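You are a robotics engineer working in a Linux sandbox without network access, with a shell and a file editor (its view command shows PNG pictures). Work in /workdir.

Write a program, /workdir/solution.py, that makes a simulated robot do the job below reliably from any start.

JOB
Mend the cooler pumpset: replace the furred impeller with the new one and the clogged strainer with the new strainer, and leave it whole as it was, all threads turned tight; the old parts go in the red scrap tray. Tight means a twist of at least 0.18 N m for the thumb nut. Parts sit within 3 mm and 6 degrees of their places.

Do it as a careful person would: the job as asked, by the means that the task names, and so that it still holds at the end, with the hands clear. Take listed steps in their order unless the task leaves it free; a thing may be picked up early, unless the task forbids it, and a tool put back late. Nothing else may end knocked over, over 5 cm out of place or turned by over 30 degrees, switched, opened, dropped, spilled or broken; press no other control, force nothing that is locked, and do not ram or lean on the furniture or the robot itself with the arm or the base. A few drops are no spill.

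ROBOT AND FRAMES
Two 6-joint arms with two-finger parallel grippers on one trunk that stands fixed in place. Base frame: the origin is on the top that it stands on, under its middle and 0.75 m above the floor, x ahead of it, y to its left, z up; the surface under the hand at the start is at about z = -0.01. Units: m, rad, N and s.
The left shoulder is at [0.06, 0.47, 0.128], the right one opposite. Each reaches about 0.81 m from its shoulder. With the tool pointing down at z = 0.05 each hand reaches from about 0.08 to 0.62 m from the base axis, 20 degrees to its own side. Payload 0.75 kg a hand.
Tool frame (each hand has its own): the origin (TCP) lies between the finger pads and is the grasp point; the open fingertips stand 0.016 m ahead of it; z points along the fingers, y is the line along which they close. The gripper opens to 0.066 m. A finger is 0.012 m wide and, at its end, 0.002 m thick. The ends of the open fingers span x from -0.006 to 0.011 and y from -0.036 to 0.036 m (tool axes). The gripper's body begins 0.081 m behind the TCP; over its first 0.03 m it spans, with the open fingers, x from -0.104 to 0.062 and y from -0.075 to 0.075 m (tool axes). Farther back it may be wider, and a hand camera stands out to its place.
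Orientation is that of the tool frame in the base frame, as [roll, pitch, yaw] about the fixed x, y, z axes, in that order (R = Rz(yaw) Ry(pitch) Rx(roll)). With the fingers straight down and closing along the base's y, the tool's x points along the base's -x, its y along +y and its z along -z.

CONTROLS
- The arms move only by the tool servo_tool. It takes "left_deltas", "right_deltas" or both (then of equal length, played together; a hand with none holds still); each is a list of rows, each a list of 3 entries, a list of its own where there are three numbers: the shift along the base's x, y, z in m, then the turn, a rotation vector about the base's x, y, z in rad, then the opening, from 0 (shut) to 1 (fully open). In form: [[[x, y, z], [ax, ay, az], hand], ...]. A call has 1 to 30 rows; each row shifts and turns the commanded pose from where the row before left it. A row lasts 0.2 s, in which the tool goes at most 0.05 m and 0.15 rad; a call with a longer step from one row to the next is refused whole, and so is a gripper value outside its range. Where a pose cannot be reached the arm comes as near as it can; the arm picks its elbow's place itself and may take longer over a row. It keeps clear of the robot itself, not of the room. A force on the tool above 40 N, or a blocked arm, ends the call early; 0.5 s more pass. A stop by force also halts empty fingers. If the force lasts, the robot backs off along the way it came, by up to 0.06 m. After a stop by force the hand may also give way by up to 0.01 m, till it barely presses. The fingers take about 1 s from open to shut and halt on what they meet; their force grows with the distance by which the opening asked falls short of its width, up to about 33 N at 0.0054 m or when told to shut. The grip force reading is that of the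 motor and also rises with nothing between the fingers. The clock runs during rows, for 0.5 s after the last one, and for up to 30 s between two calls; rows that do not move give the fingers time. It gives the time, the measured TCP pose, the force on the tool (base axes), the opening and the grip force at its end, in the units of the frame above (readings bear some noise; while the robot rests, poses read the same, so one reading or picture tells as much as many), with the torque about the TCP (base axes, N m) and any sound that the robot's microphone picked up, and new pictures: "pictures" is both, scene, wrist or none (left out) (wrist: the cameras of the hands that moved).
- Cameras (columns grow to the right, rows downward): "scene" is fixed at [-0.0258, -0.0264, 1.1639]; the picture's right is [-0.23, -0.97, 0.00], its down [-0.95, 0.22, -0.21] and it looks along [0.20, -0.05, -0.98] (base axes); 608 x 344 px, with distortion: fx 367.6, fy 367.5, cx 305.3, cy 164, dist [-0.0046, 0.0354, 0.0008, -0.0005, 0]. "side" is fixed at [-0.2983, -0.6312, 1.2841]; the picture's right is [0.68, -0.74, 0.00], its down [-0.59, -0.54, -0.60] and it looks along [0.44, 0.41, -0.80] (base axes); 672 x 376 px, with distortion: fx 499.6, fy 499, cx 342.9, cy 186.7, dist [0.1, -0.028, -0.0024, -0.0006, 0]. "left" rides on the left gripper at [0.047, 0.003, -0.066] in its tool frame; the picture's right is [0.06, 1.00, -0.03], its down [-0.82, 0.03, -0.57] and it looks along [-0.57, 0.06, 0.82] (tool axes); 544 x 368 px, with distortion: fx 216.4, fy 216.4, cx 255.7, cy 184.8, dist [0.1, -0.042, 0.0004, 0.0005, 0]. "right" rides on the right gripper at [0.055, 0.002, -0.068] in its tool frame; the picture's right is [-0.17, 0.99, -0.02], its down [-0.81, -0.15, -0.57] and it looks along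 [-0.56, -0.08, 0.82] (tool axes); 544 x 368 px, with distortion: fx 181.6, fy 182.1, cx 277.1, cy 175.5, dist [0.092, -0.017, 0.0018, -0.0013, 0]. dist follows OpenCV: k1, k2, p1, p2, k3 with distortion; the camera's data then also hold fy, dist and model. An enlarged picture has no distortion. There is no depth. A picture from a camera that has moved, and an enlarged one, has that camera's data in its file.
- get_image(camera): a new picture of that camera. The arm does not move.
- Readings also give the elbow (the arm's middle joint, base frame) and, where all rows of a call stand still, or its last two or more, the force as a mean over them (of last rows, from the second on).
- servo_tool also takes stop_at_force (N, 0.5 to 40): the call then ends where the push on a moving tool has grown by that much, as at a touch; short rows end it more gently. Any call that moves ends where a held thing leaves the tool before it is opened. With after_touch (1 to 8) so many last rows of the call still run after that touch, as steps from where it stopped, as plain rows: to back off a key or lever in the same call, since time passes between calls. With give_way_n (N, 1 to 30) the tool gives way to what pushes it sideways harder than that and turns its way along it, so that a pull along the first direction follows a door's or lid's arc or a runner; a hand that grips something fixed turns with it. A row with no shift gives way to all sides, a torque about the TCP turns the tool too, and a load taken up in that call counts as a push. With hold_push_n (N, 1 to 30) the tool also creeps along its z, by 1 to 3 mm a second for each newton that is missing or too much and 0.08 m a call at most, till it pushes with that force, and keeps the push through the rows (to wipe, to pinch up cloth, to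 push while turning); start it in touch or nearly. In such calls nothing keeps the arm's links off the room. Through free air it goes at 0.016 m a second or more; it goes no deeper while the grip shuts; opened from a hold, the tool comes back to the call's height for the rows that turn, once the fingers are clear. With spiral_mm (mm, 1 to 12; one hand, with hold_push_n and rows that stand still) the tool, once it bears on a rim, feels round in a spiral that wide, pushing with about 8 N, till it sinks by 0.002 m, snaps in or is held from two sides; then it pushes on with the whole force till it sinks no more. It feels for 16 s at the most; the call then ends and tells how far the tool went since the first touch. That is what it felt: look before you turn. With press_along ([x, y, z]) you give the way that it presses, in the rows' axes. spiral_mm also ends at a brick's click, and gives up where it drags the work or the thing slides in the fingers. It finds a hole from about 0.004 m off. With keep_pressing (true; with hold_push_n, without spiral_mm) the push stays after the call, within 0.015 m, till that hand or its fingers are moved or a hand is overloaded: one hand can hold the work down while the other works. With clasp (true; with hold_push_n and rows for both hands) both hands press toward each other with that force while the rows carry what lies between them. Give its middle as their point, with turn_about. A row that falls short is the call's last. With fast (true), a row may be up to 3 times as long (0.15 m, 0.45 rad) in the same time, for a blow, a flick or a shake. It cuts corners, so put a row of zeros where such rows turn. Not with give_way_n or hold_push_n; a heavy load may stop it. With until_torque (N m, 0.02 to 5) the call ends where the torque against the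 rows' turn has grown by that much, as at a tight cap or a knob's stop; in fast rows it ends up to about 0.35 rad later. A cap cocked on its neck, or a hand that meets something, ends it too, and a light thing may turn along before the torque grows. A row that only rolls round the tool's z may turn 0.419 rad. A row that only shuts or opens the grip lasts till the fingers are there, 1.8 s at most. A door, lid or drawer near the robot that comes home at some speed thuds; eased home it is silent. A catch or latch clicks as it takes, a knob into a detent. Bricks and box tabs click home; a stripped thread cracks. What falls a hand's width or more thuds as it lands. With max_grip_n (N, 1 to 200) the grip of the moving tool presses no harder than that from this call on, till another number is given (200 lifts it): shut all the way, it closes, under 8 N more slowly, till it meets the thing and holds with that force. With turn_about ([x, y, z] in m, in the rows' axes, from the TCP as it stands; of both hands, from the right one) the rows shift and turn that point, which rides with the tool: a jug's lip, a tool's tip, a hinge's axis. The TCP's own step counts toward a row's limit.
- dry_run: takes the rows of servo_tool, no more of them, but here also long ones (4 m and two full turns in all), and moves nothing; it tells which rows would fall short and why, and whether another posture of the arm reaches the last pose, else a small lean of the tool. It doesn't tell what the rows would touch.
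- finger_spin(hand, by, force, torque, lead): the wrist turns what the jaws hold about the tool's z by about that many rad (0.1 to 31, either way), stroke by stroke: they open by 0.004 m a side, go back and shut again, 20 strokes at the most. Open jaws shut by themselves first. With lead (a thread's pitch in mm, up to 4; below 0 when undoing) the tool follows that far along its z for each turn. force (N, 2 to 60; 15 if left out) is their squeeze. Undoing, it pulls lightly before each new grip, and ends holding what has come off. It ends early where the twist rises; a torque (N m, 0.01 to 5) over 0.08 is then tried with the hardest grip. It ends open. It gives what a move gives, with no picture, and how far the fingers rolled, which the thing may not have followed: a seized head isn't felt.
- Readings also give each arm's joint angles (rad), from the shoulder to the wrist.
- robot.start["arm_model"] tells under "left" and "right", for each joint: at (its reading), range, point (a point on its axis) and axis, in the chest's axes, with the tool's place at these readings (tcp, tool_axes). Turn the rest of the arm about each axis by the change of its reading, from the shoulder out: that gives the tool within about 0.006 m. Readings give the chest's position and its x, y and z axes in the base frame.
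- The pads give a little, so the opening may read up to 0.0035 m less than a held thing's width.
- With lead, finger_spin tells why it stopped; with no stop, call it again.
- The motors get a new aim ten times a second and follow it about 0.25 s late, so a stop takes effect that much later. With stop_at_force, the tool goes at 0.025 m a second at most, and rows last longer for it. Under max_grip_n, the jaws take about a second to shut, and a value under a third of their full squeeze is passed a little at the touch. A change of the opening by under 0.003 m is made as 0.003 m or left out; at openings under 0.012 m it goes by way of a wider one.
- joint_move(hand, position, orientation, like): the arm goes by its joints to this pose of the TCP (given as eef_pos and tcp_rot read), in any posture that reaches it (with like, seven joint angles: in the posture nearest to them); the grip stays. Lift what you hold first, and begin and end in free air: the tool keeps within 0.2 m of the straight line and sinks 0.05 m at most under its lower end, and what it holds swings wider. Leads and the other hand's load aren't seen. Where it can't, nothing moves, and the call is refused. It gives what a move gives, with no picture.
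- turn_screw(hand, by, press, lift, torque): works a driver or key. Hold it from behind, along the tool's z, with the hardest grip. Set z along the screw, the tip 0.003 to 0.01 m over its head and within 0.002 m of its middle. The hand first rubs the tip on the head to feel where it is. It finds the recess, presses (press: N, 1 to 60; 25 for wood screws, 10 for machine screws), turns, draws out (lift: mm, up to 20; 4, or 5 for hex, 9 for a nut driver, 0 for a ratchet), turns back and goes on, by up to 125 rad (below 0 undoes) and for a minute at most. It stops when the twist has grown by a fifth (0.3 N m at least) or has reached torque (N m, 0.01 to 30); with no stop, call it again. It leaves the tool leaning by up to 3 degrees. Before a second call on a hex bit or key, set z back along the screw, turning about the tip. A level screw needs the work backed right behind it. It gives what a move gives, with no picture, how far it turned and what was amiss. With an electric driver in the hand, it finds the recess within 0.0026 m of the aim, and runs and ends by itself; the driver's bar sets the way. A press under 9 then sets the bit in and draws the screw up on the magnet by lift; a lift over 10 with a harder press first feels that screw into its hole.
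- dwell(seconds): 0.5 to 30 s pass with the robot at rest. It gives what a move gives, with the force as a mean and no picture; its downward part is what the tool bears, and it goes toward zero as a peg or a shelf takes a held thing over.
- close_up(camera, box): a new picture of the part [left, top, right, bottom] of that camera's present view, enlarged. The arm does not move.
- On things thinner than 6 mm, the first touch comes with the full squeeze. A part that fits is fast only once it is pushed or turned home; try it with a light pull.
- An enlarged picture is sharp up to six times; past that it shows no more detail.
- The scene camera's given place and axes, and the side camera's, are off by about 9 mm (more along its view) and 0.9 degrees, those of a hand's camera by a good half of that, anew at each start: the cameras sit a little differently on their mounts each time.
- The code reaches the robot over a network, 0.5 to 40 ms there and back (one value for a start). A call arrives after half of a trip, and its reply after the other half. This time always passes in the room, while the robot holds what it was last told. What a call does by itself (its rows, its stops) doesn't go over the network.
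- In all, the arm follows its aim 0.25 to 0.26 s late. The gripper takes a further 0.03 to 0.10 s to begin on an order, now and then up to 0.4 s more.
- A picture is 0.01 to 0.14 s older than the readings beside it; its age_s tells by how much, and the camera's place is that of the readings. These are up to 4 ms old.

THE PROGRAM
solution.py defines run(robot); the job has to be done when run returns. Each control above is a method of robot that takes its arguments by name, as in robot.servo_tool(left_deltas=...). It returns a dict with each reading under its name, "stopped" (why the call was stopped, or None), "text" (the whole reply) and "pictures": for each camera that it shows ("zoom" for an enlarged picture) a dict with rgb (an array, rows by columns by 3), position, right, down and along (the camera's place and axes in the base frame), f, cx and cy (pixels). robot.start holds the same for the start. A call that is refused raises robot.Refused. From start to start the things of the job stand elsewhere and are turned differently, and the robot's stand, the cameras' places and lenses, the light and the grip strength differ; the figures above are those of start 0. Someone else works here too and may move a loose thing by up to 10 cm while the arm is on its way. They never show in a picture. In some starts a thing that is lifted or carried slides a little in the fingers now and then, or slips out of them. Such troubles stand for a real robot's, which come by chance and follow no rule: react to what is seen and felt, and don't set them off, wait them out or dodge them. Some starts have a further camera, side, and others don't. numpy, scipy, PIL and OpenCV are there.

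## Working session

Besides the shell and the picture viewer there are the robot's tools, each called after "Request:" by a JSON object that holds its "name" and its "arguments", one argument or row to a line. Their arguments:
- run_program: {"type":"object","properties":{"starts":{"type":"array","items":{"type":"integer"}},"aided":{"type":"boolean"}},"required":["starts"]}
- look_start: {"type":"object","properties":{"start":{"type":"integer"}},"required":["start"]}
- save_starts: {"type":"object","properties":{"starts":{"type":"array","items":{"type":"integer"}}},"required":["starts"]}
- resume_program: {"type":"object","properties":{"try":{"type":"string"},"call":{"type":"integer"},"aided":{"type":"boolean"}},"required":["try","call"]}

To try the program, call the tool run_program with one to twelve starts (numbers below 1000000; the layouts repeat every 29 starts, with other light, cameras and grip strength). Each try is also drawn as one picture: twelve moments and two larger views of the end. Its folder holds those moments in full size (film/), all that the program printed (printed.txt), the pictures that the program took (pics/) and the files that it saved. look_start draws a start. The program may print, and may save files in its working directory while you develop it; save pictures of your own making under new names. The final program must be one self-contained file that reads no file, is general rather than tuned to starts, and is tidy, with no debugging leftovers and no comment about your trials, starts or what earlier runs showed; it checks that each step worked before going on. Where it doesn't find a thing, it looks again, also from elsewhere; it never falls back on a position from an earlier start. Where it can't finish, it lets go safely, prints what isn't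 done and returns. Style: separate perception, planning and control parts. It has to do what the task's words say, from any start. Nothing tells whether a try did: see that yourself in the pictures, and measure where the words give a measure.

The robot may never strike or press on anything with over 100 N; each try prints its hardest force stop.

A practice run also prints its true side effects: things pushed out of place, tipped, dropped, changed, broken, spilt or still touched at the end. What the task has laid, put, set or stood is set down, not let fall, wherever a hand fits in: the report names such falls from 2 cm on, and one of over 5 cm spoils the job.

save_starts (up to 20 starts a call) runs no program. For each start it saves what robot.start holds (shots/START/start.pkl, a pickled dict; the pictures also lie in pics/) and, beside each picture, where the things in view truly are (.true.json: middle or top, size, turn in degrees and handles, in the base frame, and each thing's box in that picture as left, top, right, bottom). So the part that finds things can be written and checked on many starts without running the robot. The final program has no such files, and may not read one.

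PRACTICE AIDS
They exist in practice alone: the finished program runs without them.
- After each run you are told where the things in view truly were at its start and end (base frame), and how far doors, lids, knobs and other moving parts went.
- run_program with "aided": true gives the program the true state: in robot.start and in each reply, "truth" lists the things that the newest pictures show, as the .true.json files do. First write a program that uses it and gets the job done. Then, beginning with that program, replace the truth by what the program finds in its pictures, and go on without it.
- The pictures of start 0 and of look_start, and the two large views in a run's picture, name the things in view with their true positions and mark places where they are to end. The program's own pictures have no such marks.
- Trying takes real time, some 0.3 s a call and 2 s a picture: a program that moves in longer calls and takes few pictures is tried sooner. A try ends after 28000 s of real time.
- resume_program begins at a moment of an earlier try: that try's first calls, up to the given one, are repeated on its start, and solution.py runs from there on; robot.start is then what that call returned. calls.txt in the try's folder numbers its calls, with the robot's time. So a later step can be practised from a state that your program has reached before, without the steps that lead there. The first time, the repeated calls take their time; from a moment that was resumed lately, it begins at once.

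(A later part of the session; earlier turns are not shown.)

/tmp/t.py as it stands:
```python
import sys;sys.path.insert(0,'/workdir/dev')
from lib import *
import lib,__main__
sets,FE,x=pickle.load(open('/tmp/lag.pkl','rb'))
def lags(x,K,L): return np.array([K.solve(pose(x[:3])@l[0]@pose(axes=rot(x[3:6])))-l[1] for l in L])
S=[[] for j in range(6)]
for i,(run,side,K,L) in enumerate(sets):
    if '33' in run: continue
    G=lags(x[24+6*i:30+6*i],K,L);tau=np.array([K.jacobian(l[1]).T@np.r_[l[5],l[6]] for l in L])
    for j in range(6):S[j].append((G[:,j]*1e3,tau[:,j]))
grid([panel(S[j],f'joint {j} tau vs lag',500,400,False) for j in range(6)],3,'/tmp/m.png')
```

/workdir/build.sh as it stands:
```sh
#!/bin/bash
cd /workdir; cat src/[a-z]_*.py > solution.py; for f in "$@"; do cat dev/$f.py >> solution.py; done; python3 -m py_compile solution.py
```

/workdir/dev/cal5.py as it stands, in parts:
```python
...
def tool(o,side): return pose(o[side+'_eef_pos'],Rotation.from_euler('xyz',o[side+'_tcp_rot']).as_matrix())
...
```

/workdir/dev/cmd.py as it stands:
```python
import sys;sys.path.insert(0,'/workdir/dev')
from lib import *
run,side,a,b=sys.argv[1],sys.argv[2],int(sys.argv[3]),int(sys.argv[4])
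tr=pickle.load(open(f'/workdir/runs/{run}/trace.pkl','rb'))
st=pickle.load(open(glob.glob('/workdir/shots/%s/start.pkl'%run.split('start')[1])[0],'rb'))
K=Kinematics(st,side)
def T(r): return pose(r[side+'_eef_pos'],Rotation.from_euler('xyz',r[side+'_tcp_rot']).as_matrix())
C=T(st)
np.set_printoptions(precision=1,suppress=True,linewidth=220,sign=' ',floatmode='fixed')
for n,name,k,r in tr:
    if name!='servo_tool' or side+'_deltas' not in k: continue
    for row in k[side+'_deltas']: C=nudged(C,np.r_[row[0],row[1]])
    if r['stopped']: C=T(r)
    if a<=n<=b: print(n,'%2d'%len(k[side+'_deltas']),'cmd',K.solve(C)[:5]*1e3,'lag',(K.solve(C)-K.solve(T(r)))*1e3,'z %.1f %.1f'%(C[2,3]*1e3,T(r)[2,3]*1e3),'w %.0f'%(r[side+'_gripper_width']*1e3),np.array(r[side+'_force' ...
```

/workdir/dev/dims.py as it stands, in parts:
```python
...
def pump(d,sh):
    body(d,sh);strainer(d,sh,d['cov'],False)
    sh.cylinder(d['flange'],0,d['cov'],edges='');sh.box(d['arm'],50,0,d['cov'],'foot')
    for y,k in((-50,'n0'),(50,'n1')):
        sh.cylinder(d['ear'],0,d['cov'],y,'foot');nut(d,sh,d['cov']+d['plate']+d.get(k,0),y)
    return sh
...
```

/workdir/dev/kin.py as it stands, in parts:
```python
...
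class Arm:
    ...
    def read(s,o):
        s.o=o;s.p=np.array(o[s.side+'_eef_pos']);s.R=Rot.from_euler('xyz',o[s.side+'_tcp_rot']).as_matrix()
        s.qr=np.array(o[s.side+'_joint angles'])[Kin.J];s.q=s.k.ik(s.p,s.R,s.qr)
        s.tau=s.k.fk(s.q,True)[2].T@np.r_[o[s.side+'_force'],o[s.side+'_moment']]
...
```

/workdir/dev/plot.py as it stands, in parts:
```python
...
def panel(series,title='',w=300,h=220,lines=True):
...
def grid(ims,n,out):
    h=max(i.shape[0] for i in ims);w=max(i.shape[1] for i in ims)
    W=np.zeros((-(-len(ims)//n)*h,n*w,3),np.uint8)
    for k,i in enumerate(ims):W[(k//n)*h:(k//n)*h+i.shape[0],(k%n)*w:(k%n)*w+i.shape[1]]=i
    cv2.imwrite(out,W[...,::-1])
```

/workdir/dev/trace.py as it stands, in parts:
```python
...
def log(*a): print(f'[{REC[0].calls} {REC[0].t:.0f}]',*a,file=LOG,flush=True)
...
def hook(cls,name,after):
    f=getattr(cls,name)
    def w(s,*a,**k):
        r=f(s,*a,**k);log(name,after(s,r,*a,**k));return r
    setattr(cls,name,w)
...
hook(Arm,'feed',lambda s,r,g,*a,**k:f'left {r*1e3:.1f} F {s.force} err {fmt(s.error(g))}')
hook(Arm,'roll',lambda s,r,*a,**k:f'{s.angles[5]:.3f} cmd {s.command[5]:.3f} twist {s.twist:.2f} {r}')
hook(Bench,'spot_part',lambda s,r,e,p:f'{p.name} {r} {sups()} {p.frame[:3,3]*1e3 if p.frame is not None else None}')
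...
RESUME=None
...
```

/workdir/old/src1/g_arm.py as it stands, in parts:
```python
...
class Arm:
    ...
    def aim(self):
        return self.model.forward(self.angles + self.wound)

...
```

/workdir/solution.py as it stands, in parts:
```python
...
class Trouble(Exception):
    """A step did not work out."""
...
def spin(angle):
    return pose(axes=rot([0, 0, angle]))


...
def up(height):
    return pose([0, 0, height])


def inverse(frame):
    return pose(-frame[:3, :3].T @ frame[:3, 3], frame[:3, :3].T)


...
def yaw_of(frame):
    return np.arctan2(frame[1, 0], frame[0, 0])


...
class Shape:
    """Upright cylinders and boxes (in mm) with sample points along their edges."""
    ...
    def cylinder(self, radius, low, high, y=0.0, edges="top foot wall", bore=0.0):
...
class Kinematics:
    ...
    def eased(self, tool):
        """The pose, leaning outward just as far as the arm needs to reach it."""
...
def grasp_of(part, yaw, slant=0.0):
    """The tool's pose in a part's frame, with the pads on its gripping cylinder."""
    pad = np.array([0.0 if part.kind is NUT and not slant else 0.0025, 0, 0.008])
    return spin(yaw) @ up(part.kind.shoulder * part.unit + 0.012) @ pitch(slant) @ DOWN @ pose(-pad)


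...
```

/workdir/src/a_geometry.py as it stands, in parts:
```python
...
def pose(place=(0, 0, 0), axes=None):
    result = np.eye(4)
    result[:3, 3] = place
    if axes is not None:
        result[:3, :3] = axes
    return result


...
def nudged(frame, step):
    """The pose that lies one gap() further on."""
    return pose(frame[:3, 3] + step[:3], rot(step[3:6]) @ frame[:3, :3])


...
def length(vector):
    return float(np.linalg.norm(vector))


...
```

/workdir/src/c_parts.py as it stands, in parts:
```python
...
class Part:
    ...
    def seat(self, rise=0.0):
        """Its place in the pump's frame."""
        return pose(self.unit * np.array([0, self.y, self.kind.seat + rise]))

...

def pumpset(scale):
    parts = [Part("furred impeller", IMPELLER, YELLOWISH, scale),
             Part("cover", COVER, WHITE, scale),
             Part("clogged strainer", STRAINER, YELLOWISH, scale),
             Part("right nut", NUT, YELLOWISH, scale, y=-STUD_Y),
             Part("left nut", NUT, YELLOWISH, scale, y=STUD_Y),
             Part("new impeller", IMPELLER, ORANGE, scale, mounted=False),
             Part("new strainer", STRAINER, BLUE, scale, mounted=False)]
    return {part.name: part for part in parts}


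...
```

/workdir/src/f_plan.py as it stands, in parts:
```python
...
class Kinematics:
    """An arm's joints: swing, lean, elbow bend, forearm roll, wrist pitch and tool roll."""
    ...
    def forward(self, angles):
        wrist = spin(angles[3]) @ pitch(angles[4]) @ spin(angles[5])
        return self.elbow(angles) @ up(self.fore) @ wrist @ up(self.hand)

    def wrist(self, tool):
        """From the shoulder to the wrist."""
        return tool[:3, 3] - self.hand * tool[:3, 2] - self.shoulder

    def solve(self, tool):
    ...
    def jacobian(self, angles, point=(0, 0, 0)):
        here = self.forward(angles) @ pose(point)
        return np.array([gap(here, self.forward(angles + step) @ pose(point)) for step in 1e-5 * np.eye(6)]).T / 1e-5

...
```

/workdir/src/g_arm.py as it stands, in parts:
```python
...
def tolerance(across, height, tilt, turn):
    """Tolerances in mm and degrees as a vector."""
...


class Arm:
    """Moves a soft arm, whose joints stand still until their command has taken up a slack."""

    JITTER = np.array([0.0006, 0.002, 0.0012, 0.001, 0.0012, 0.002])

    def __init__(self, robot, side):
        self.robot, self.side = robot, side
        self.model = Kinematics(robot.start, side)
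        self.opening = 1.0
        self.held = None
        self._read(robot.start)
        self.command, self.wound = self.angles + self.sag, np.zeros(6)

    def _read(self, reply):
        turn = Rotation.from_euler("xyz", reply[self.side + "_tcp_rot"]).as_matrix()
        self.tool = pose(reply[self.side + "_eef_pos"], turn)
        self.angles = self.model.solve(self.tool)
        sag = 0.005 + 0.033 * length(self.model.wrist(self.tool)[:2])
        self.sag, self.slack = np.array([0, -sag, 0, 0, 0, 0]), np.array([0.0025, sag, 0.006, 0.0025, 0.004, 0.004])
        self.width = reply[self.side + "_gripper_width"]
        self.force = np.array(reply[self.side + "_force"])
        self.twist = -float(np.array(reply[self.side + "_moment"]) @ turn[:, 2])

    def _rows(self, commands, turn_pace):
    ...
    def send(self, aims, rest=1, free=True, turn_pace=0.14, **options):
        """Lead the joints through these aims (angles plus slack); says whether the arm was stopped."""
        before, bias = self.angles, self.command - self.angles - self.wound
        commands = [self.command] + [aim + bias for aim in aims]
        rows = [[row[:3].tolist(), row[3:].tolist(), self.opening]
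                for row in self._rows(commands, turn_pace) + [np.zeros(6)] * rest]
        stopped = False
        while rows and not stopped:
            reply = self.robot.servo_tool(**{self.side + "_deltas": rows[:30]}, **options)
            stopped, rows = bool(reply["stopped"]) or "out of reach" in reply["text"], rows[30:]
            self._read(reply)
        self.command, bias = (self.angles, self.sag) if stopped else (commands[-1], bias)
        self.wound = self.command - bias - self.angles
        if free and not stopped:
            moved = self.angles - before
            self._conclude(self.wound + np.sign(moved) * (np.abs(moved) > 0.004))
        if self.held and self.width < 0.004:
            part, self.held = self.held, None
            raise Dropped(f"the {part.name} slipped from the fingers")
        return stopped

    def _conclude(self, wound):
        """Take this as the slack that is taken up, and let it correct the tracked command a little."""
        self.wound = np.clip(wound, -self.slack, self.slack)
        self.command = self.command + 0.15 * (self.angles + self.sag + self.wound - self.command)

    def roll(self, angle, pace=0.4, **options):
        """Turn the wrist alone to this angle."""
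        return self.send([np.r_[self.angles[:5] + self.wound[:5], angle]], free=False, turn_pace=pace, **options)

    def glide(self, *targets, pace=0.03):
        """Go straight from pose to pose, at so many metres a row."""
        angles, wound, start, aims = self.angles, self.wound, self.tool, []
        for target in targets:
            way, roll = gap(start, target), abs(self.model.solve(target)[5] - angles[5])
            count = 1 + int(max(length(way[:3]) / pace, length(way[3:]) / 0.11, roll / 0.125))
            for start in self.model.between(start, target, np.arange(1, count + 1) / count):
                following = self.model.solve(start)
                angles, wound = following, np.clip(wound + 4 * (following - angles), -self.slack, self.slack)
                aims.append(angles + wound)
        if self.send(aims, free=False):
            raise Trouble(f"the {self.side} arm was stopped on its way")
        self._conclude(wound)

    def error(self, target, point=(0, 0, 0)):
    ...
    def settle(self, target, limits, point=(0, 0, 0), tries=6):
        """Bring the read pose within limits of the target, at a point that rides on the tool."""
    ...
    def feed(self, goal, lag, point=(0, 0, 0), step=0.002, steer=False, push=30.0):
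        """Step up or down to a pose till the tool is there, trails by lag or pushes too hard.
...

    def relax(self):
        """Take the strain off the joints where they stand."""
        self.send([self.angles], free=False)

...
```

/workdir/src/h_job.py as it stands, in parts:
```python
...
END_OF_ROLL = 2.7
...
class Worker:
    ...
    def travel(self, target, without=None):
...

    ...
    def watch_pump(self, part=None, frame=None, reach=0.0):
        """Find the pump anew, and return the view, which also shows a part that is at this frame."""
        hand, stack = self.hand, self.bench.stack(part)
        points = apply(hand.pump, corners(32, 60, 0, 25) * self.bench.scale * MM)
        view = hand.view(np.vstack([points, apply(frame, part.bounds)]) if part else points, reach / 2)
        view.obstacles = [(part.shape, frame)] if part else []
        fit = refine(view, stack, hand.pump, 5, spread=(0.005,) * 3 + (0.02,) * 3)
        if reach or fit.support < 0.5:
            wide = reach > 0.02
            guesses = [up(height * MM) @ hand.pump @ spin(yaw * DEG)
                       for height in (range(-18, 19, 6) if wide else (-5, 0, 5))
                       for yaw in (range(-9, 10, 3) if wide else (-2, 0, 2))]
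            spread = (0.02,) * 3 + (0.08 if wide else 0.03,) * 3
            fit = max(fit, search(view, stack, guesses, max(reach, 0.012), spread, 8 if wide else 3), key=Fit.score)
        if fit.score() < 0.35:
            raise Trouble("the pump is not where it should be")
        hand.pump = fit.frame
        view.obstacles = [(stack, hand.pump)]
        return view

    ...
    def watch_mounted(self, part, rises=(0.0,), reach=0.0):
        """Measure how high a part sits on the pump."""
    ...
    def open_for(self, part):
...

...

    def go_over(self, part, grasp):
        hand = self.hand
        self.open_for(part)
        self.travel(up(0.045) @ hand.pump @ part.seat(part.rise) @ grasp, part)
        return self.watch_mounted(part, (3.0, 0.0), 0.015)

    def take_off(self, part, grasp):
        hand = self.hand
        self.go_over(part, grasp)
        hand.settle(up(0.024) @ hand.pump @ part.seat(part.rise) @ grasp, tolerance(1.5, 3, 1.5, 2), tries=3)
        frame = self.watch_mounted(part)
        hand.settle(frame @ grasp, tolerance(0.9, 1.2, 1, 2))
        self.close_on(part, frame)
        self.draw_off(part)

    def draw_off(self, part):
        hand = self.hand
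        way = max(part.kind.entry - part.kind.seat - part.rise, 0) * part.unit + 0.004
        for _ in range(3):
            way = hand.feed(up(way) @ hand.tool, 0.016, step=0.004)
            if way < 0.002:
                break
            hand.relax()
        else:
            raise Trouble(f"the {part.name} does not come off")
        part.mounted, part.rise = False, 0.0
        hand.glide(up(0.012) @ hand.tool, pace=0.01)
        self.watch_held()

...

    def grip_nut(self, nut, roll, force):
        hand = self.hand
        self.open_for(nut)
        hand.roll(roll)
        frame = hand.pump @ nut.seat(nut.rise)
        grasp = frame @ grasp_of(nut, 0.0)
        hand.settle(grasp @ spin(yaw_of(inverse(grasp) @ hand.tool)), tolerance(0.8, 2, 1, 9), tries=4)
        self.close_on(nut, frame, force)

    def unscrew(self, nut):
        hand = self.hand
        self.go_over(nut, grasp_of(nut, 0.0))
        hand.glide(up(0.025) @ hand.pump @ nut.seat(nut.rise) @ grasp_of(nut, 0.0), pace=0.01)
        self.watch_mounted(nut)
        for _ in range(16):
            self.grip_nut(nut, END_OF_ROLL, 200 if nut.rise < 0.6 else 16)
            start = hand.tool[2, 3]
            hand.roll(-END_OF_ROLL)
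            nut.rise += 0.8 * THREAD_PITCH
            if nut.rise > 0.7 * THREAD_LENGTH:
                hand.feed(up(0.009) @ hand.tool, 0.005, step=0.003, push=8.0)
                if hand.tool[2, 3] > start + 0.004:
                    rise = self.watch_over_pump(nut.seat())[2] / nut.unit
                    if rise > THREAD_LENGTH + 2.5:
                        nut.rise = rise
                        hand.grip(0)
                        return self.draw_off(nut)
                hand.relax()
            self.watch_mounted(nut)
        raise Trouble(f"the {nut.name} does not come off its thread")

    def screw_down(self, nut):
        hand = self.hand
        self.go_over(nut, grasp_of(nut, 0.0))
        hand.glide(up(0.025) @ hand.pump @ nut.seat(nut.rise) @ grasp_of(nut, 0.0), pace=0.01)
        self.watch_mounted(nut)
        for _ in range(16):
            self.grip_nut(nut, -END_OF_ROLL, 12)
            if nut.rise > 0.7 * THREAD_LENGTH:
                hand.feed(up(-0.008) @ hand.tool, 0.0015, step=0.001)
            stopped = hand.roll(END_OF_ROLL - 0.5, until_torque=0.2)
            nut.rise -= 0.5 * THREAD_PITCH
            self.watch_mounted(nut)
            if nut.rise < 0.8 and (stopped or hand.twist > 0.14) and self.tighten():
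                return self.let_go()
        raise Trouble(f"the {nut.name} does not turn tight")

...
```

View /tmp/m.png

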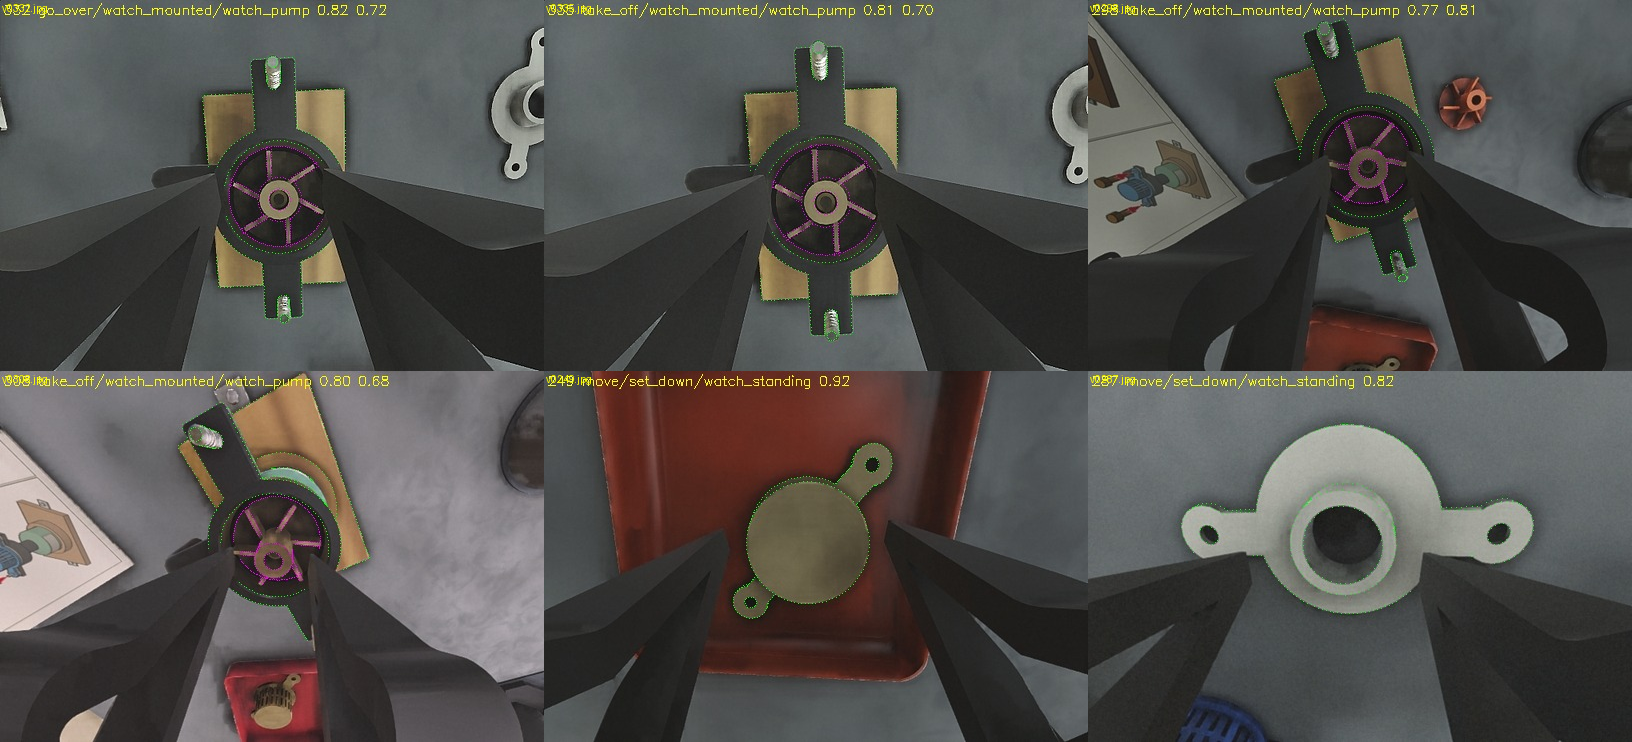

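```bash
cd /workdir && python3 dev/cmd.py 013_start6 left 310 327 | cut -c1-6,48-; echo; grep -n 'feed' runs/013_start6/log.txt | cut -c1-100 | tail -8; python3 dev/cmd.py 013_start6 right 283 295 | cut -c1-6,48-;  python3 dev/cmd.py 013_start6 left 245 258 | cut -c1-6,48-
```

```text
310  213.7] lag [ 10.2  -6.3  -3.5 -21.3 -11.7  11.7] z 159.6 153.8 w 33 [-0.3 -2.0  0.4]
311  313.7] lag [  9.6  -8.1   0.1 -22.7 -13.5  11.7] z 159.6 153.9 w 16 [ 0.4 -1.7  1.6]
312  231.4] lag [ 11.2  -8.4 -13.7 -22.3  -5.2   8.1] z 164.3 154.1 w 16 [-10.8  18.7 -17.2]
313  244.8] lag [ 11.1 -11.2 -18.6 -22.5  -2.2   5.1] z 167.5 154.3 w 16 [-11.7  19.7 -20.3]
314  258.3] lag [ 11.1 -13.0 -25.7 -23.0   4.0   4.9] z 170.8 154.4 w 16 [-12.4  20.4 -23.2]
315  272.2] lag [ 13.0 -18.5 -25.7 -29.3   1.5  12.9] z 174.0 154.3 w 16 [-12.1  21.1 -24.8]
316  286.2] lag [ 14.1 -21.0 -25.4 -31.2   1.2  13.1] z 177.1 156.1 w 16 [-13.4  23.1 -26.3]
317  272.0] lag [ 10.7  -7.3  -2.1 -21.7 -13.2  11.1] z 161.9 156.1 w 16 [ 2.2 -5.5 -2.0]
318  289.7] lag [ 11.2  -9.6  -6.8 -23.0 -10.5   9.4] z 164.7 156.1 w 16 [-12.2  21.1 -17.3]
319  203.7] lag [ 11.1 -12.3 -12.1 -22.8  -5.9   9.2] z 167.9 156.2 w 16 [-11.8  21.8 -19.4]
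320  217.9] lag [ 11.1 -16.4 -15.0 -23.4  -4.2   9.6] z 171.0 156.2 w 16 [-12.3  22.6 -21.4]
321  232.4] lag [ 11.1 -19.2 -19.4 -23.9  -0.8   8.9] z 174.0 156.3 w 16 [-13.0  23.3 -25.0]
322  247.2] lag [ 11.8 -25.0 -18.7 -26.1  -2.0  10.4] z 177.0 156.3 w 16 [-13.5  24.5 -26.5]
323  236.3] lag [ 10.8  -8.0  -1.1 -21.8 -14.6   9.0] z 162.2 156.3 w 16 [-7.5 11.9 -9.4]
324  256.6] lag [ 10.1  -6.9  -4.8 -20.5 -13.2   2.1] z 162.6 156.3 w 16 [-13.5  24.4 -14.8]
325  271.4] lag [ 10.1  -8.5 -11.5 -20.8  -7.6   0.2] z 165.6 156.4 w 16 [-14.0  25.1 -16.9]
326  286.5] lag [ 10.6 -12.2 -13.3 -21.6  -6.5   3.4] z 168.4 156.7 w 16 [-11.8  24.3 -19.1]
327  202.0] lag [ 10.7 -13.8 -19.1 -22.3  -2.1   4.7] z 171.2 156.8 w 16 [-13.7  26.7 -23.2]

89:[211 320] feed left 18.4 F [-0.8 -2.1 16.6] err [  0.45   0.2  -18.43   0.28   0.05   0.05]
96:[234 351] feed left -0.1 F [-12.6  24.3 -11.6] err [ 0.1  -0.5  -0.11  0.15  0.2   0.18]
99:[253 374] feed left 15.3 F [ 3.  -2.4 15.3] err [  0.22  -0.23 -15.31  -0.09   0.34  -0.19]
106:[279 406] feed left -2.2 F [ -5.5 -12.6  -7.4] err [ 0.6   0.2  -2.17 -0.01  0.06  0.4 ]
109:[292 422] feed left 18.0 F [ 0.5  1.1 10.9] err [  1.15  -0.16 -18.02  -0.17  -0.12   0.27]
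116:[316 456] feed left 23.4 F [-13.4  23.1 -26.3] err [ 0.1  -0.4  23.4  -1.79 -0.31 -0.29]
117:[322 462] feed left 23.2 F [-13.5  24.5 -26.5] err [-0.5   0.6  23.2  -1.86 -0.66 -0.31]
119:[328 468] feed left 22.8 F [ 11.9 -22.5  13. ] err [-0.2   0.8  22.8  -1.53 -0.81 -0.17]
284  536.8] lag [-14.1  20.1   3.6  19.1 -12.8 -23.3] z 28.1 34.7 w 34 [-0.8  1.9  5.2]
285  227.6] lag [ -8.3  21.4   6.7  16.9 -18.1 -23.4] z 26.1 33.8 w 34 [ 0.5  3.0  5.8]
286  220.3] lag [ -8.9  23.8   2.2  16.9 -16.0 -24.0] z 24.1 31.5 w 34 [ 0.0  1.4  6.4]
287  213.0] lag [-10.4  25.2   2.1  17.1 -17.3 -25.8] z 22.1 29.9 w 34 [ 0.9  2.3  6.4]
288  205.6] lag [-10.8  23.4   3.6  17.2 -16.9 -26.2] z 20.1 27.7 w 34 [ 0.9  3.0  6.7]
289  298.3] lag [-10.5  22.6   5.0  17.6 -15.5 -26.3] z 18.1 25.8 w 34 [ 0.3  1.8  5.4]
290  291.0] lag [-12.2  23.3   5.0  17.8 -16.1 -28.3] z 16.1 24.0 w 34 [ 1.6  1.7  5.6]
291  283.6] lag [-13.9  23.1   5.7  17.7 -18.6 -30.0] z 14.1 22.1 w 34 [ 0.7  2.4  7.1]
292  276.3] lag [-14.5  28.1   4.4  18.6 -18.2 -31.5] z 12.1 21.3 w 34 [  0.5   1.1  10.9]
293  285.7] lag [-12.6   5.5  -2.7  18.0  -9.6 -25.7] z 20.4 21.3 w 34 [-0.2  8.7 -1.3]
294  385.7] lag [-12.5   5.0  -2.0  17.9 -10.8 -26.6] z 20.4 21.3 w 50 [ 1.0  4.9 -2.6]
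295  608.7] lag [-15.3  -6.0  -6.0  14.7  -8.7 -18.0] z 58.3 54.8 w 50 [ 0.4 -0.9 -9.6]
245  2 lag [ -0.0  34.4 -19.3  -3.1   0.8  -3.2] z 35.6 44.9 w 56 [ 2.5 -1.4  5.8]
246  2 lag [  1.0  35.6 -19.8  -3.2  -0.2  -2.3] z 33.6 43.3 w 56 [ 2.9 -1.0  5.4]
247  2 lag [  0.6  34.0 -20.4  -2.4   1.6  -2.7] z 31.6 40.5 w 56 [ 2.5 -1.8  5.6]
248  2 lag [  0.7  33.3 -18.5  -2.2   0.5  -2.9] z 29.6 38.7 w 56 [ 2.1 -1.8  5.8]
249  2 lag [  1.2  36.2 -20.4  -2.1  -0.6  -2.6] z 27.6 37.4 w 56 [ 3.2 -1.9  6.1]
250  2 lag [  0.9  35.6 -22.0  -2.8   1.2  -0.1] z 25.6 34.8 w 56 [ 2.4 -2.0  5.8]
251  2 lag [  0.8  38.7 -22.9  -1.3   3.7  -4.5] z 23.6 33.9 w 56 [ 3.6 -1.5  7.4]
252  2 lag [  1.5  40.2 -23.3  -3.3   4.0  -1.7] z 21.7 32.5 w 56 [ 3.1 -2.9  9.6]
253  2 lag [  2.2  43.5 -21.4  -4.8  -0.5  -1.0] z 19.7 32.4 w 56 [ 3.0 -2.4 15.3]
254  2 lag [ -0.4  16.7 -26.4  -1.0   9.3  -5.6] z 32.4 32.5 w 56 [ 2.9 -2.0  1.3]
255  3 lag [ -0.5  17.1 -27.0  -1.0   9.5  -5.6] z 32.4 32.5 w 66 [ 1.6 -1.7 -2.0]
256  6 lag [ -0.8  -5.6 -33.6  -4.5   6.9   4.8] z 73.7 61.9 w 66 [-0.4  1.7 -9.6]
258 23 lag [-23.7 -17.4  29.0  16.5 -19.0 -22.2] z 281.5 286.0 w 66 [ 12.0   1.6   6.4]
```

```bash
cd /workdir && sed -i 's/K.jacobian(l\[1\]).T/K.jacobian(l[1],(0,0,-K.hand)).T/' /tmp/t.py && python3 /tmp/t.py
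```

```text
(no output)
```

View /tmp/m.png

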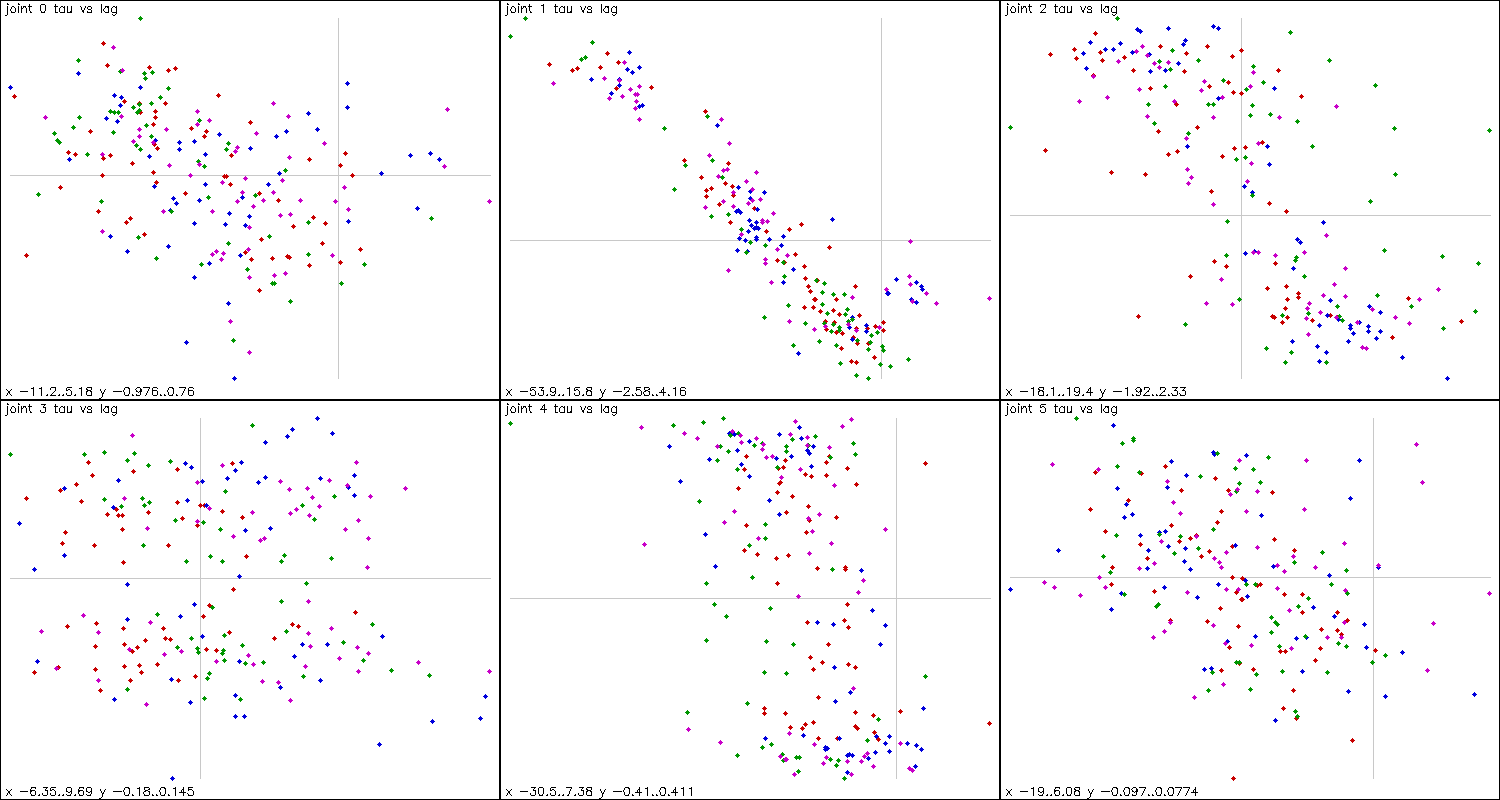

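```bash
cd /workdir && cat > dev/tau.py <<'E'
import sys;sys.path.insert(0,'/workdir/dev')
from lib import *
def load(run,side):
    tr=pickle.load(open(f'{run}/trace.pkl','rb'))
    st=pickle.load(open('/workdir/shots/0/start.pkl','rb'));K=Kinematics(st,side)
    def T(r): return pose(r[side+'_eef_pos'],Rotation.from_euler('xyz',r[side+'_tcp_rot']).as_matrix())
    out=[];prev=None
    for n,name,k,r in tr:
        if name!='servo_tool' or side+'_deltas' not in k: continue
        q=K.solve(T(r));tau=K.jacobian(q,(0,0,-K.hand)).T@np.r_[r[side+'_force'],r[side+'_moment']]
        cur=dict(n=n,q=q,tau=tau,rows=len(k[side+'_deltas']),free=r[side+'_grasp_force']<2,stop=bool(r['stopped']),r=length(K.wrist(T(r))[:2]),raw=np.array(r[side+'_joint angles'])[[0,1,3,4,5,6]],w=r[side+'_gripper_width'])
        if prev:
            c0=prev['q']+[0,-.02-prev['tau'][1]/125,0,0,0,0];C=K.forward(c0)
            for row in k[side+'_deltas']: C=nudged(C,np.r_[row[0],row[1]])
            cur.update(dc=K.solve(C)-c0,dq=q-prev['q'],dt=tau-prev['tau'],tau0=prev['tau'],free0=prev['free']);out.append(cur)
        prev=cur
    return out
if __name__=='__main__':
    sets=[load(run,side) for run in sys.argv[1:] for side in('left','right')]
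    A=[];B=[]
    for j in range(6):
        S=[];F=[]
        for L in sets:
            D=[l for l in L if l['rows']<=3 and not l['stop']]
            S.append((np.array([l['dc'][j]-l['dq'][j] for l in D])*1e3,np.array([l['dt'][j] for l in D])))
            D=[l for l in L if l['rows']<=2 and not l['stop'] and l['free'] and l['free0']]
            if D:F.append((np.clip([l['dq'][j]*1e3 for l in D],-20,20),np.array([l['tau'][j] for l in D])))
        print(j,'k',[int(-1e3*(x@y)/(x@x)) for x,y in S],'inv',[int(-1e3*(y@y)/(x@y)) for x,y in S])
        A.append(panel(S,f'{j} dtau vs dlag',500,300,False));B.append(panel(F,f'{j} tau vs dq',500,300,False))
    grid(A+B,3,'/tmp/m.png')
E
python3 dev/tau.py runs/012_start{6,33} runs/013_start{1,33,6}
```

```text
0 k [92, 29, 215, 82, 64, 54, 111, 51, 78, 43] inv [385, 672, 351, 379, 903, 969, 1280, 949, 616, 838]
1 k [118, 125, 210, 138, 113, 132, 207, 146, 134, 123] inv [158, 175, 317, 236, 153, 271, 310, 252, 202, 216]
2 k [117, 124, -65, 126, 45, 165, 217, 135, 133, 168] inv [343, 260, -739, 400, 399, 316, 290, 362, 264, 338]
3 k [10, 6, 41, 21, 8, 15, 10, 3, 7, 3] inv [81, 148, 50, 133, 51, 118, 45, 795, 126, 347]
4 k [30, 31, 4, 22, 18, 21, 39, 22, 32, 35] inv [107, 169, 549, 182, 86, 117, 83, 150, 94, 111]
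5 k [4, 2, 9, 2, 0, 4, 2, 3, 3, 3] inv [25, 65, 12, 50, -822, 23, 54, 32, 43, 32]
```

View /tmp/m.png

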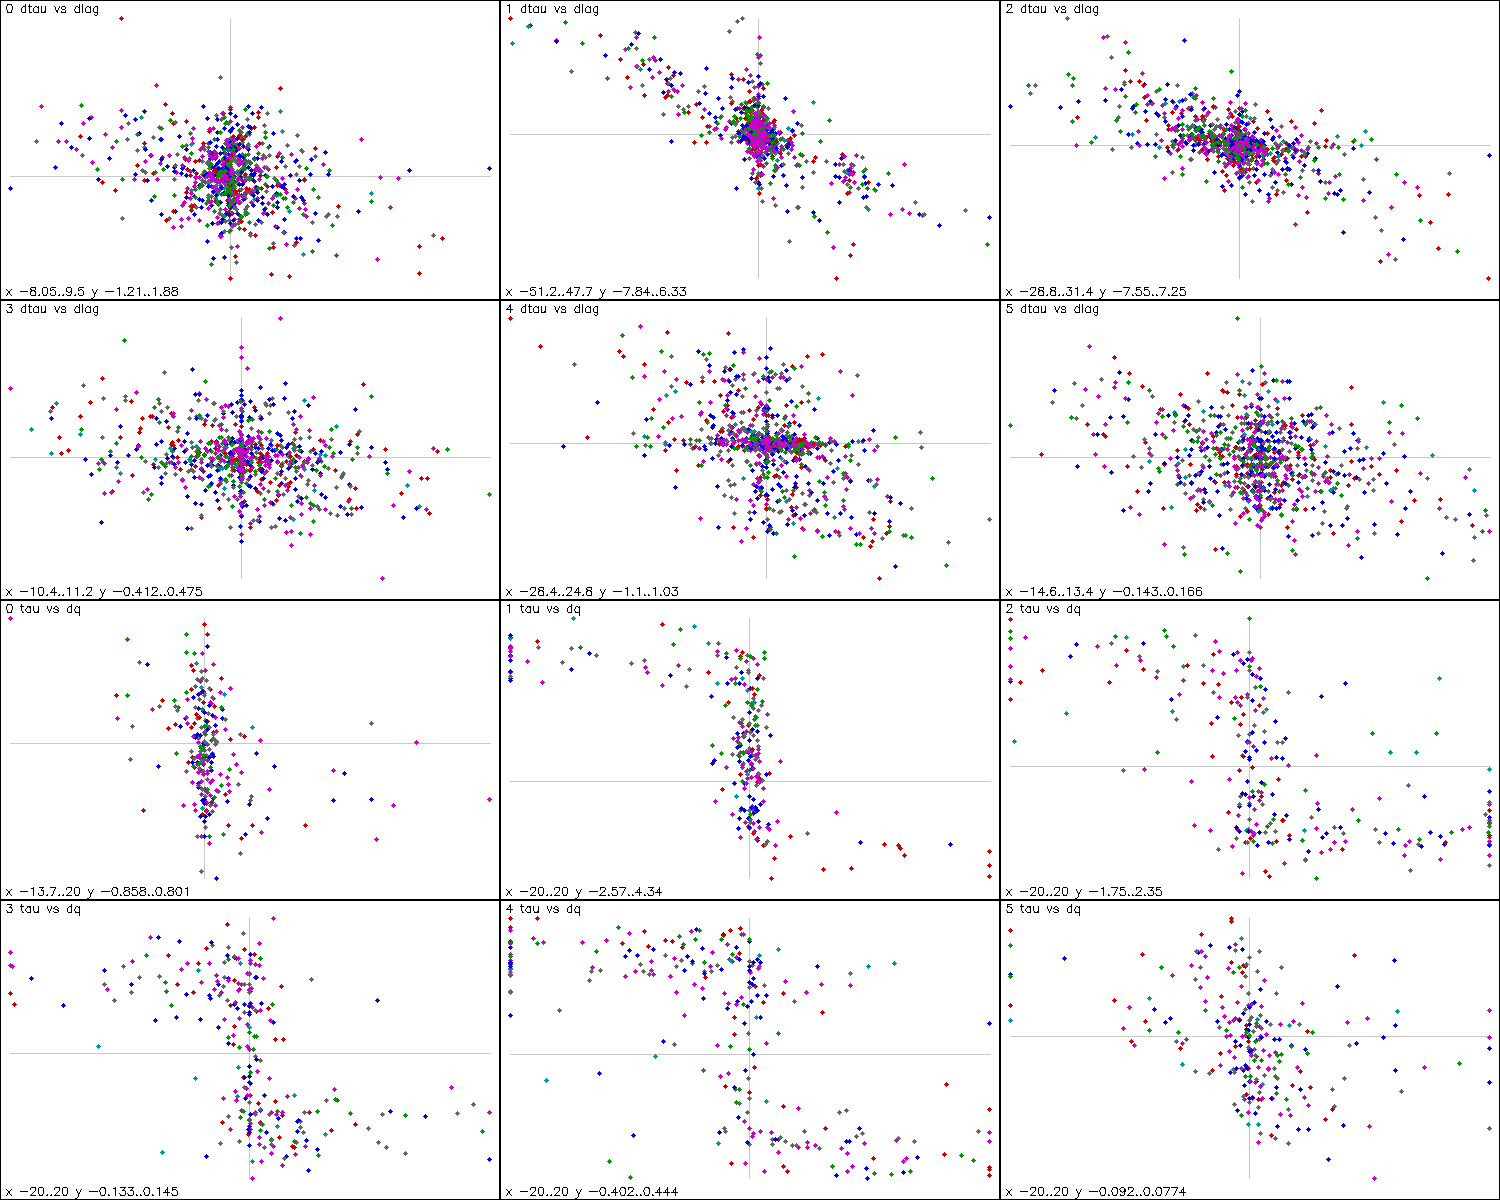

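```bash
cd /workdir && cat > /tmp/t.py <<'E'
import sys;sys.path.insert(0,'/workdir/dev')
from tau import *
from scipy.optimize import least_squares
sets=[load(run,side) for run in sys.argv[1:] for side in('left','right')]
D=[l for L in sets for l in L if l['rows']==2 and not l['stop'] and l['free'] and l['free0']]
print(len(D));A=[]
for j in range(6):
    dc,dq,t0=[np.array([l[k][j] for l in D]) for k in('dc','dq','tau0')];r=np.array([l['r'] for l in D])
    def pred(p):
        x=dc*1e3-(t0-p[0])*p[1];s=p[2]+p[3]*(r-.45);return np.sign(x)*np.maximum(np.abs(x)-s,0)
    p0=[[0,7,2.5,0],[.65,8,20,33],[.3,4,6,0],[0,30,2.5,0],[0,13,4,0],[0,100,4,0]][j]
    s=least_squares(lambda p:np.r_[pred(p)-dq*1e3,(p[3]-p0[3])*.1],p0,loss='soft_l1');e=pred(s.x)-dq*1e3;mv=np.abs(pred(s.x))>0.5
    print(j,s.x,'rms moving %.2f still %.2f n %d'%(e[mv].std(),e[~mv].std(),mv.sum()))
    A.append(panel([(np.clip(dc*1e3-(t0-s.x[0])*s.x[1],-45,45),np.clip(dq*1e3,-30,30))],str(j),500,300,False))
grid(A,3,'/tmp/m.png')
E
python3 /tmp/t.py runs/012_start{6,33} runs/013_start{1,33,6}
```

```text
256
0 [0.08 4.4  2.68 2.74] rms moving 1.77 still 1.04 n 49
1 [ 0.56  7.49 19.29 32.04] rms moving 4.28 still 1.50 n 70
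2 [  0.59   3.53   6.89 -12.15] rms moving 5.94 still 3.85 n 116
3 [-0.03 15.38  2.03 -4.05] rms moving 2.87 still 2.03 n 116
4 [ 0.04 10.12  2.87 -2.51] rms moving 5.30 still 4.03 n 144
5 [ 0.01 68.07  4.77  1.47] rms moving 3.51 still 2.80 n 75
```

View /tmp/m.png

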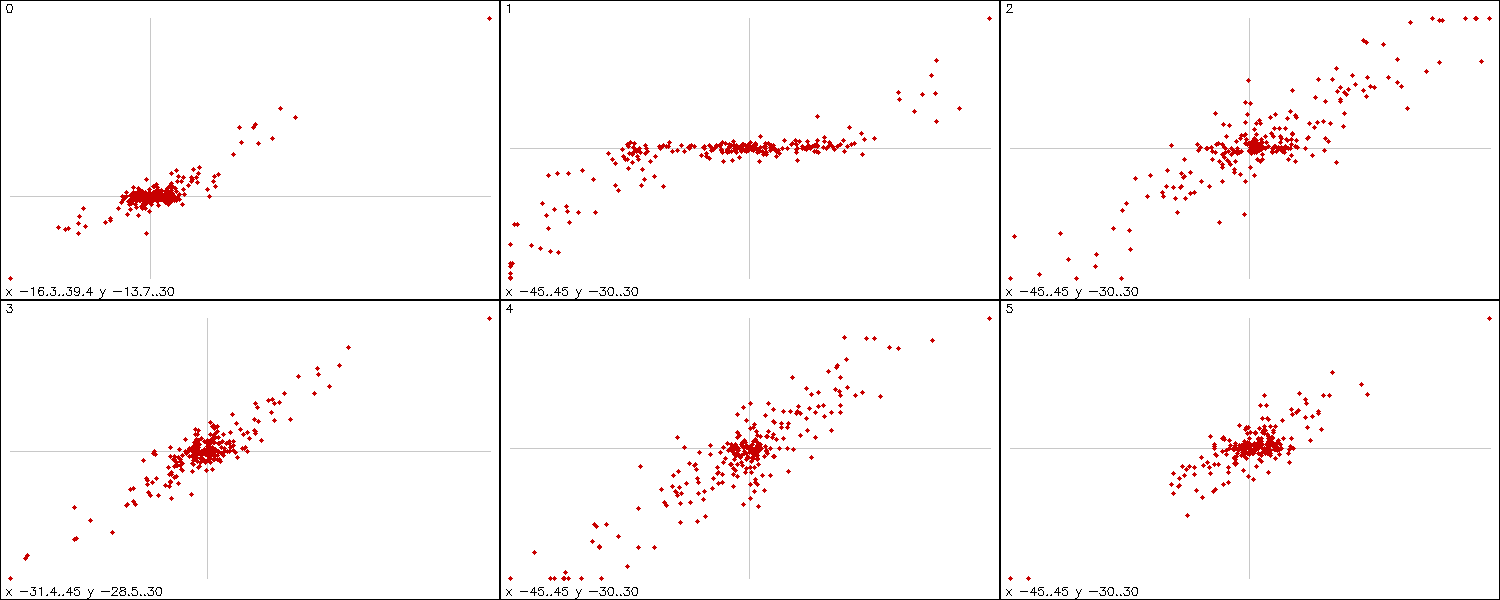

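```bash
cd /workdir && python3 - <<'E'
s=open('/tmp/t.py').read()
s=s.replace("D=[l for","""for L in sets:
    for a,b in zip(L,L[1:]): b['dq2']=b['dq'];b['dq']=(b['raw']-a['raw'])*[-1,1,1,-1,1,-1]
    del L[:1]
D=[l for""").replace("print(len(D));","print(len(D),np.std([l['dq']-l['dq2'] for l in D],0)*1e3);E=[];").replace("    A.append","    E.append(e);A.append")
s+="print(np.corrcoef(E))\n"
open('/tmp/t.py','w').write(s)
E
python3 /tmp/t.py runs/012_start{6,33} runs/013_start{1,33,6}
```

```text
256 [ 6.72  1.06  1.75 11.9   1.49 63.1 ]
0 [-4.57  2.66 37.64 -0.  ] rms moving nan still 3.53 n 0
1 [ 0.61  7.68 19.54 29.71] rms moving 4.21 still 1.18 n 72
2 [  0.64   4.01   7.54 -27.45] rms moving 5.78 still 3.58 n 122
3 [ -0.07 113.09  34.85 -29.54] rms moving 27.47 still 6.30 n 2
4 [ 0.   10.44  2.75 -4.23] rms moving 5.14 still 3.96 n 151
5 [ -3.32  41.98 152.8   23.66] rms moving 24.49 still 31.97 n 7
[[ 1.   -0.01 -0.09 -0.28  0.05 -0.  ]
 [-0.01  1.   -0.54  0.22  0.48 -0.12]
 [-0.09 -0.54  1.   -0.16 -0.78  0.04]
 [-0.28  0.22 -0.16  1.    0.11 -0.09]
 [ 0.05  0.48 -0.78  0.11  1.   -0.04]
 [-0.   -0.12  0.04 -0.09 -0.04  1.  ]]
numpy/_core/_methods.py:222: RuntimeWarning: Degrees of freedom <= 0 for slice
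  ret = _var(a, axis=axis, dtype=dtype, out=out, ddof=ddof,
numpy/_core/_methods.py:180: RuntimeWarning: invalid value encountered in divide
  arrmean = um.true_divide(arrmean, div, out=arrmean,
numpy/_core/_methods.py:214: RuntimeWarning: invalid value encountered in scalar divide
  ret = ret.dtype.type(ret / rcount)
```

```bash
cd /workdir && python3 - <<'E'
p='src/g_arm.py';s=open(p).read()
def rep(a,b,n=1):
    global s
    assert s.count(a)>=1,a
    s=s.replace(a,b)
rep('''    JITTER = np.array([0.0006, 0.002, 0.0012, 0.001, 0.0012, 0.002])
''','''    JITTER = np.array([0.0006, 0.002, 0.0012, 0.001, 0.0012, 0.002])
    IDLE_TORQUE = np.array([0, 0.6, 0.4, 0, 0, 0])
    GIVE = np.array([0.005, 0.0076, 0.004, 0.022, 0.011, 0.07])   # rad per N m
''')
rep('np.array([0.0025, sag, 0.006, 0.0025, 0.004, 0.004])','np.array([0.0025, sag, 0.0065, 0.002, 0.003, 0.0045])')
rep('''        self.twist = -float(np.array(reply[self.side + "_moment"]) @ turn[:, 2])
''','''        wrench = np.r_[self.force, reply[self.side + "_moment"]]
        self.effort = self.IDLE_TORQUE - wrench @ self.model.jacobian(self.angles, (0, 0, -self.model.hand))
''')
rep('before, bias = self.angles, self.command - self.angles - self.wound','bias = self.command - self.angles - self.wound')
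rep('''            moved = self.angles - before
            self._conclude(self.wound + np.sign(moved) * (np.abs(moved) > 0.004))
''','''            stopped = bool((np.abs(self.effort * self.GIVE / self.slack)[1:3] > 2.4).any())
        if free and not stopped:
            self.wound = np.clip(self.effort * self.GIVE, -self.slack, self.slack)
            self.command = self.command + 0.15 * (self.angles + self.sag + self.wound - self.command)
''')
a=s.index('    def _conclude');b=s.index('    def roll(');s=s[:a]+s[b:]
rep('''        return self.send([np.r_[self.angles[:5] + self.wound[:5], angle]], free=False, turn_pace=pace, **options)''',
'''        aim = np.r_[self.angles[:5] + self.wound[:5] * bool(self.held), angle]
        return self.send([np.r_[aim[:5], self.angles[5]], aim], free=not self.held, turn_pace=pace, **options)''')
rep('''        if self.send(aims, free=False):
            raise Trouble(f"the {self.side} arm was stopped on its way")
        self._conclude(wound)
''','''        if self.send(aims):
            raise Trouble(f"the {self.side} arm was stopped on its way")
''')
rep('''    def relax(self):''','''    def heave(self, way, step=0.004, most=36.0):
        """Go up or down against a tight fit: each joint's command gathers what that joint falls short.

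        Returns the way that is left."""
        start, left, sign = self.tool, abs(way), np.sign(way)
        levers = sign * self.model.jacobian(self.angles)[2]
        wound = self.slack * np.sign(levers) * (np.abs(levers) > 0.15)
        while left > step / 3 and levers @ wound < 0.06 and length(self.force) < most:
            target = self.model.eased(up(way - sign * (left - step)) @ start)
            if self.send([self.model.solve(target) + wound], free=False):
                most = 0
            wound, left = self.wound, abs(way) - sign * (self.tool[2, 3] - start[2, 3])
        return left

    def relax(self):''')
rep('''        return self.send([np.r_[aim[:5], self.angles[5]], aim], free''','''        first = np.r_[aim[:5], self.angles[5] + self.wound[5]]
        return self.send([aim] if self.held else [first, aim], free''')
open(p,'w').write(s)

p='src/c_parts.py';s=open(p).read()
rep('''def pumpset(''','''def casing_shade(scale):
    """The dark gap inside the casing's wall, in which an impeller's rim can't be made out."""
    shape = Shape(scale)
    shape.cylinder(31.6, -20, 0, edges="", bore=21.5)
    return shape


def pumpset(''')
open(p,'w').write(s)

p='src/h_job.py';s=open(p).read()
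rep('hand.twist','hand.effort[5]')
rep('view.obstacles = [(stack, hand.pump)]','view.obstacles = [(stack, hand.pump), (casing_shade(self.bench.scale), hand.pump)]')
rep('''            way = hand.feed(up(way) @ hand.tool, 0.016, step=0.004)
''','''            way = hand.feed(up(way) @ hand.tool, 0.004, step=0.004)
            way = hand.heave(way) if way > 0.002 else way
''')
rep('''    def go_over(self, part, grasp):
        hand = self.hand
        self.open_for(part)
        self.travel(up(0.045) @ hand.pump @ part.seat(part.rise) @ grasp, part)
        return self.watch_mounted(part, (3.0, 0.0), 0.015)
''','''    def go_over(self, part, grasp):
        """Bring the open fingers to just above a part on the pump."""
        hand = self.hand
        self.open_for(part)
        self.travel(up(0.045) @ hand.pump @ part.seat(part.rise) @ grasp, part)
        self.watch_mounted(part, (3.0, 0.0), 0.015)
        hand.settle(up(0.025) @ hand.pump @ part.seat(part.rise) @ grasp, tolerance(1.5, 3, 1.5, 2), tries=3)
        frame = self.watch_mounted(part)
        hand.settle(up(0.023) @ frame @ grasp, tolerance(1.8, 6, 2, 3), tries=3)
        return frame
''')
rep('''        self.go_over(part, grasp)
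        hand.settle(up(0.024) @ hand.pump @ part.seat(part.rise) @ grasp, tolerance(1.5, 3, 1.5, 2), tries=3)
        frame = self.watch_mounted(part)
''','''        frame = self.go_over(part, grasp)
''')
rep('''    def grip_nut(''','''    def nut_grasp(self, nut, roll):
        """The grasp of a nut on the pump with the wrist at this angle."""
        grasp = grasp_of(nut, 0.0)
        return grasp @ spin(roll - self.hand.model.solve(self.hand.pump @ nut.seat(nut.rise) @ grasp)[5])

    def grip_nut(''')
rep('''        grasp = frame @ grasp_of(nut, 0.0)
        hand.settle(grasp @ spin(yaw_of(inverse(grasp) @ hand.tool)), tol''','''        hand.settle(frame @ self.nut_grasp(nut, roll), tol''')
old='''        self.go_over(nut, grasp_of(nut, 0.0))
        hand.glide(up(0.025) @ hand.pump @ nut.seat(nut.rise) @ grasp_of(nut, 0.0), pace=0.01)
        self.watch_mounted(nut)
'''
s=s.replace(old,'        self.go_over(nut, self.nut_grasp(nut, END_OF_ROLL))\n',1)
s=s.replace(old,'        self.go_over(nut, self.nut_grasp(nut, -END_OF_ROLL))\n',1)
open(p,'w').write(s)
p='dev/trace.py';s=open(p).read()
rep('s.twist','s.effort[5]')
rep("hook(Arm,'roll'","hook(Arm,'heave',lambda s,r,*a,**k:f'left {r*1e3:.1f} F {s.force} wound {s.wound*1e3}')\nhook(Arm,'roll'")
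open(p,'w').write(s)
E
cat > res.sh <<'E'
#!/bin/bash
# res.sh RUN STEP : build for resuming
cd /workdir; ./build.sh debug trace; sed -i "s/^RESUME=None/RESUME=('$1',$2)/" solution.py; grep "===== $2 " runs/$1/log.txt
E
chmod +x res.sh; ./res.sh 013_start6 5
```

```text
[296 426] ===== 5 scrap the furred impeller
```

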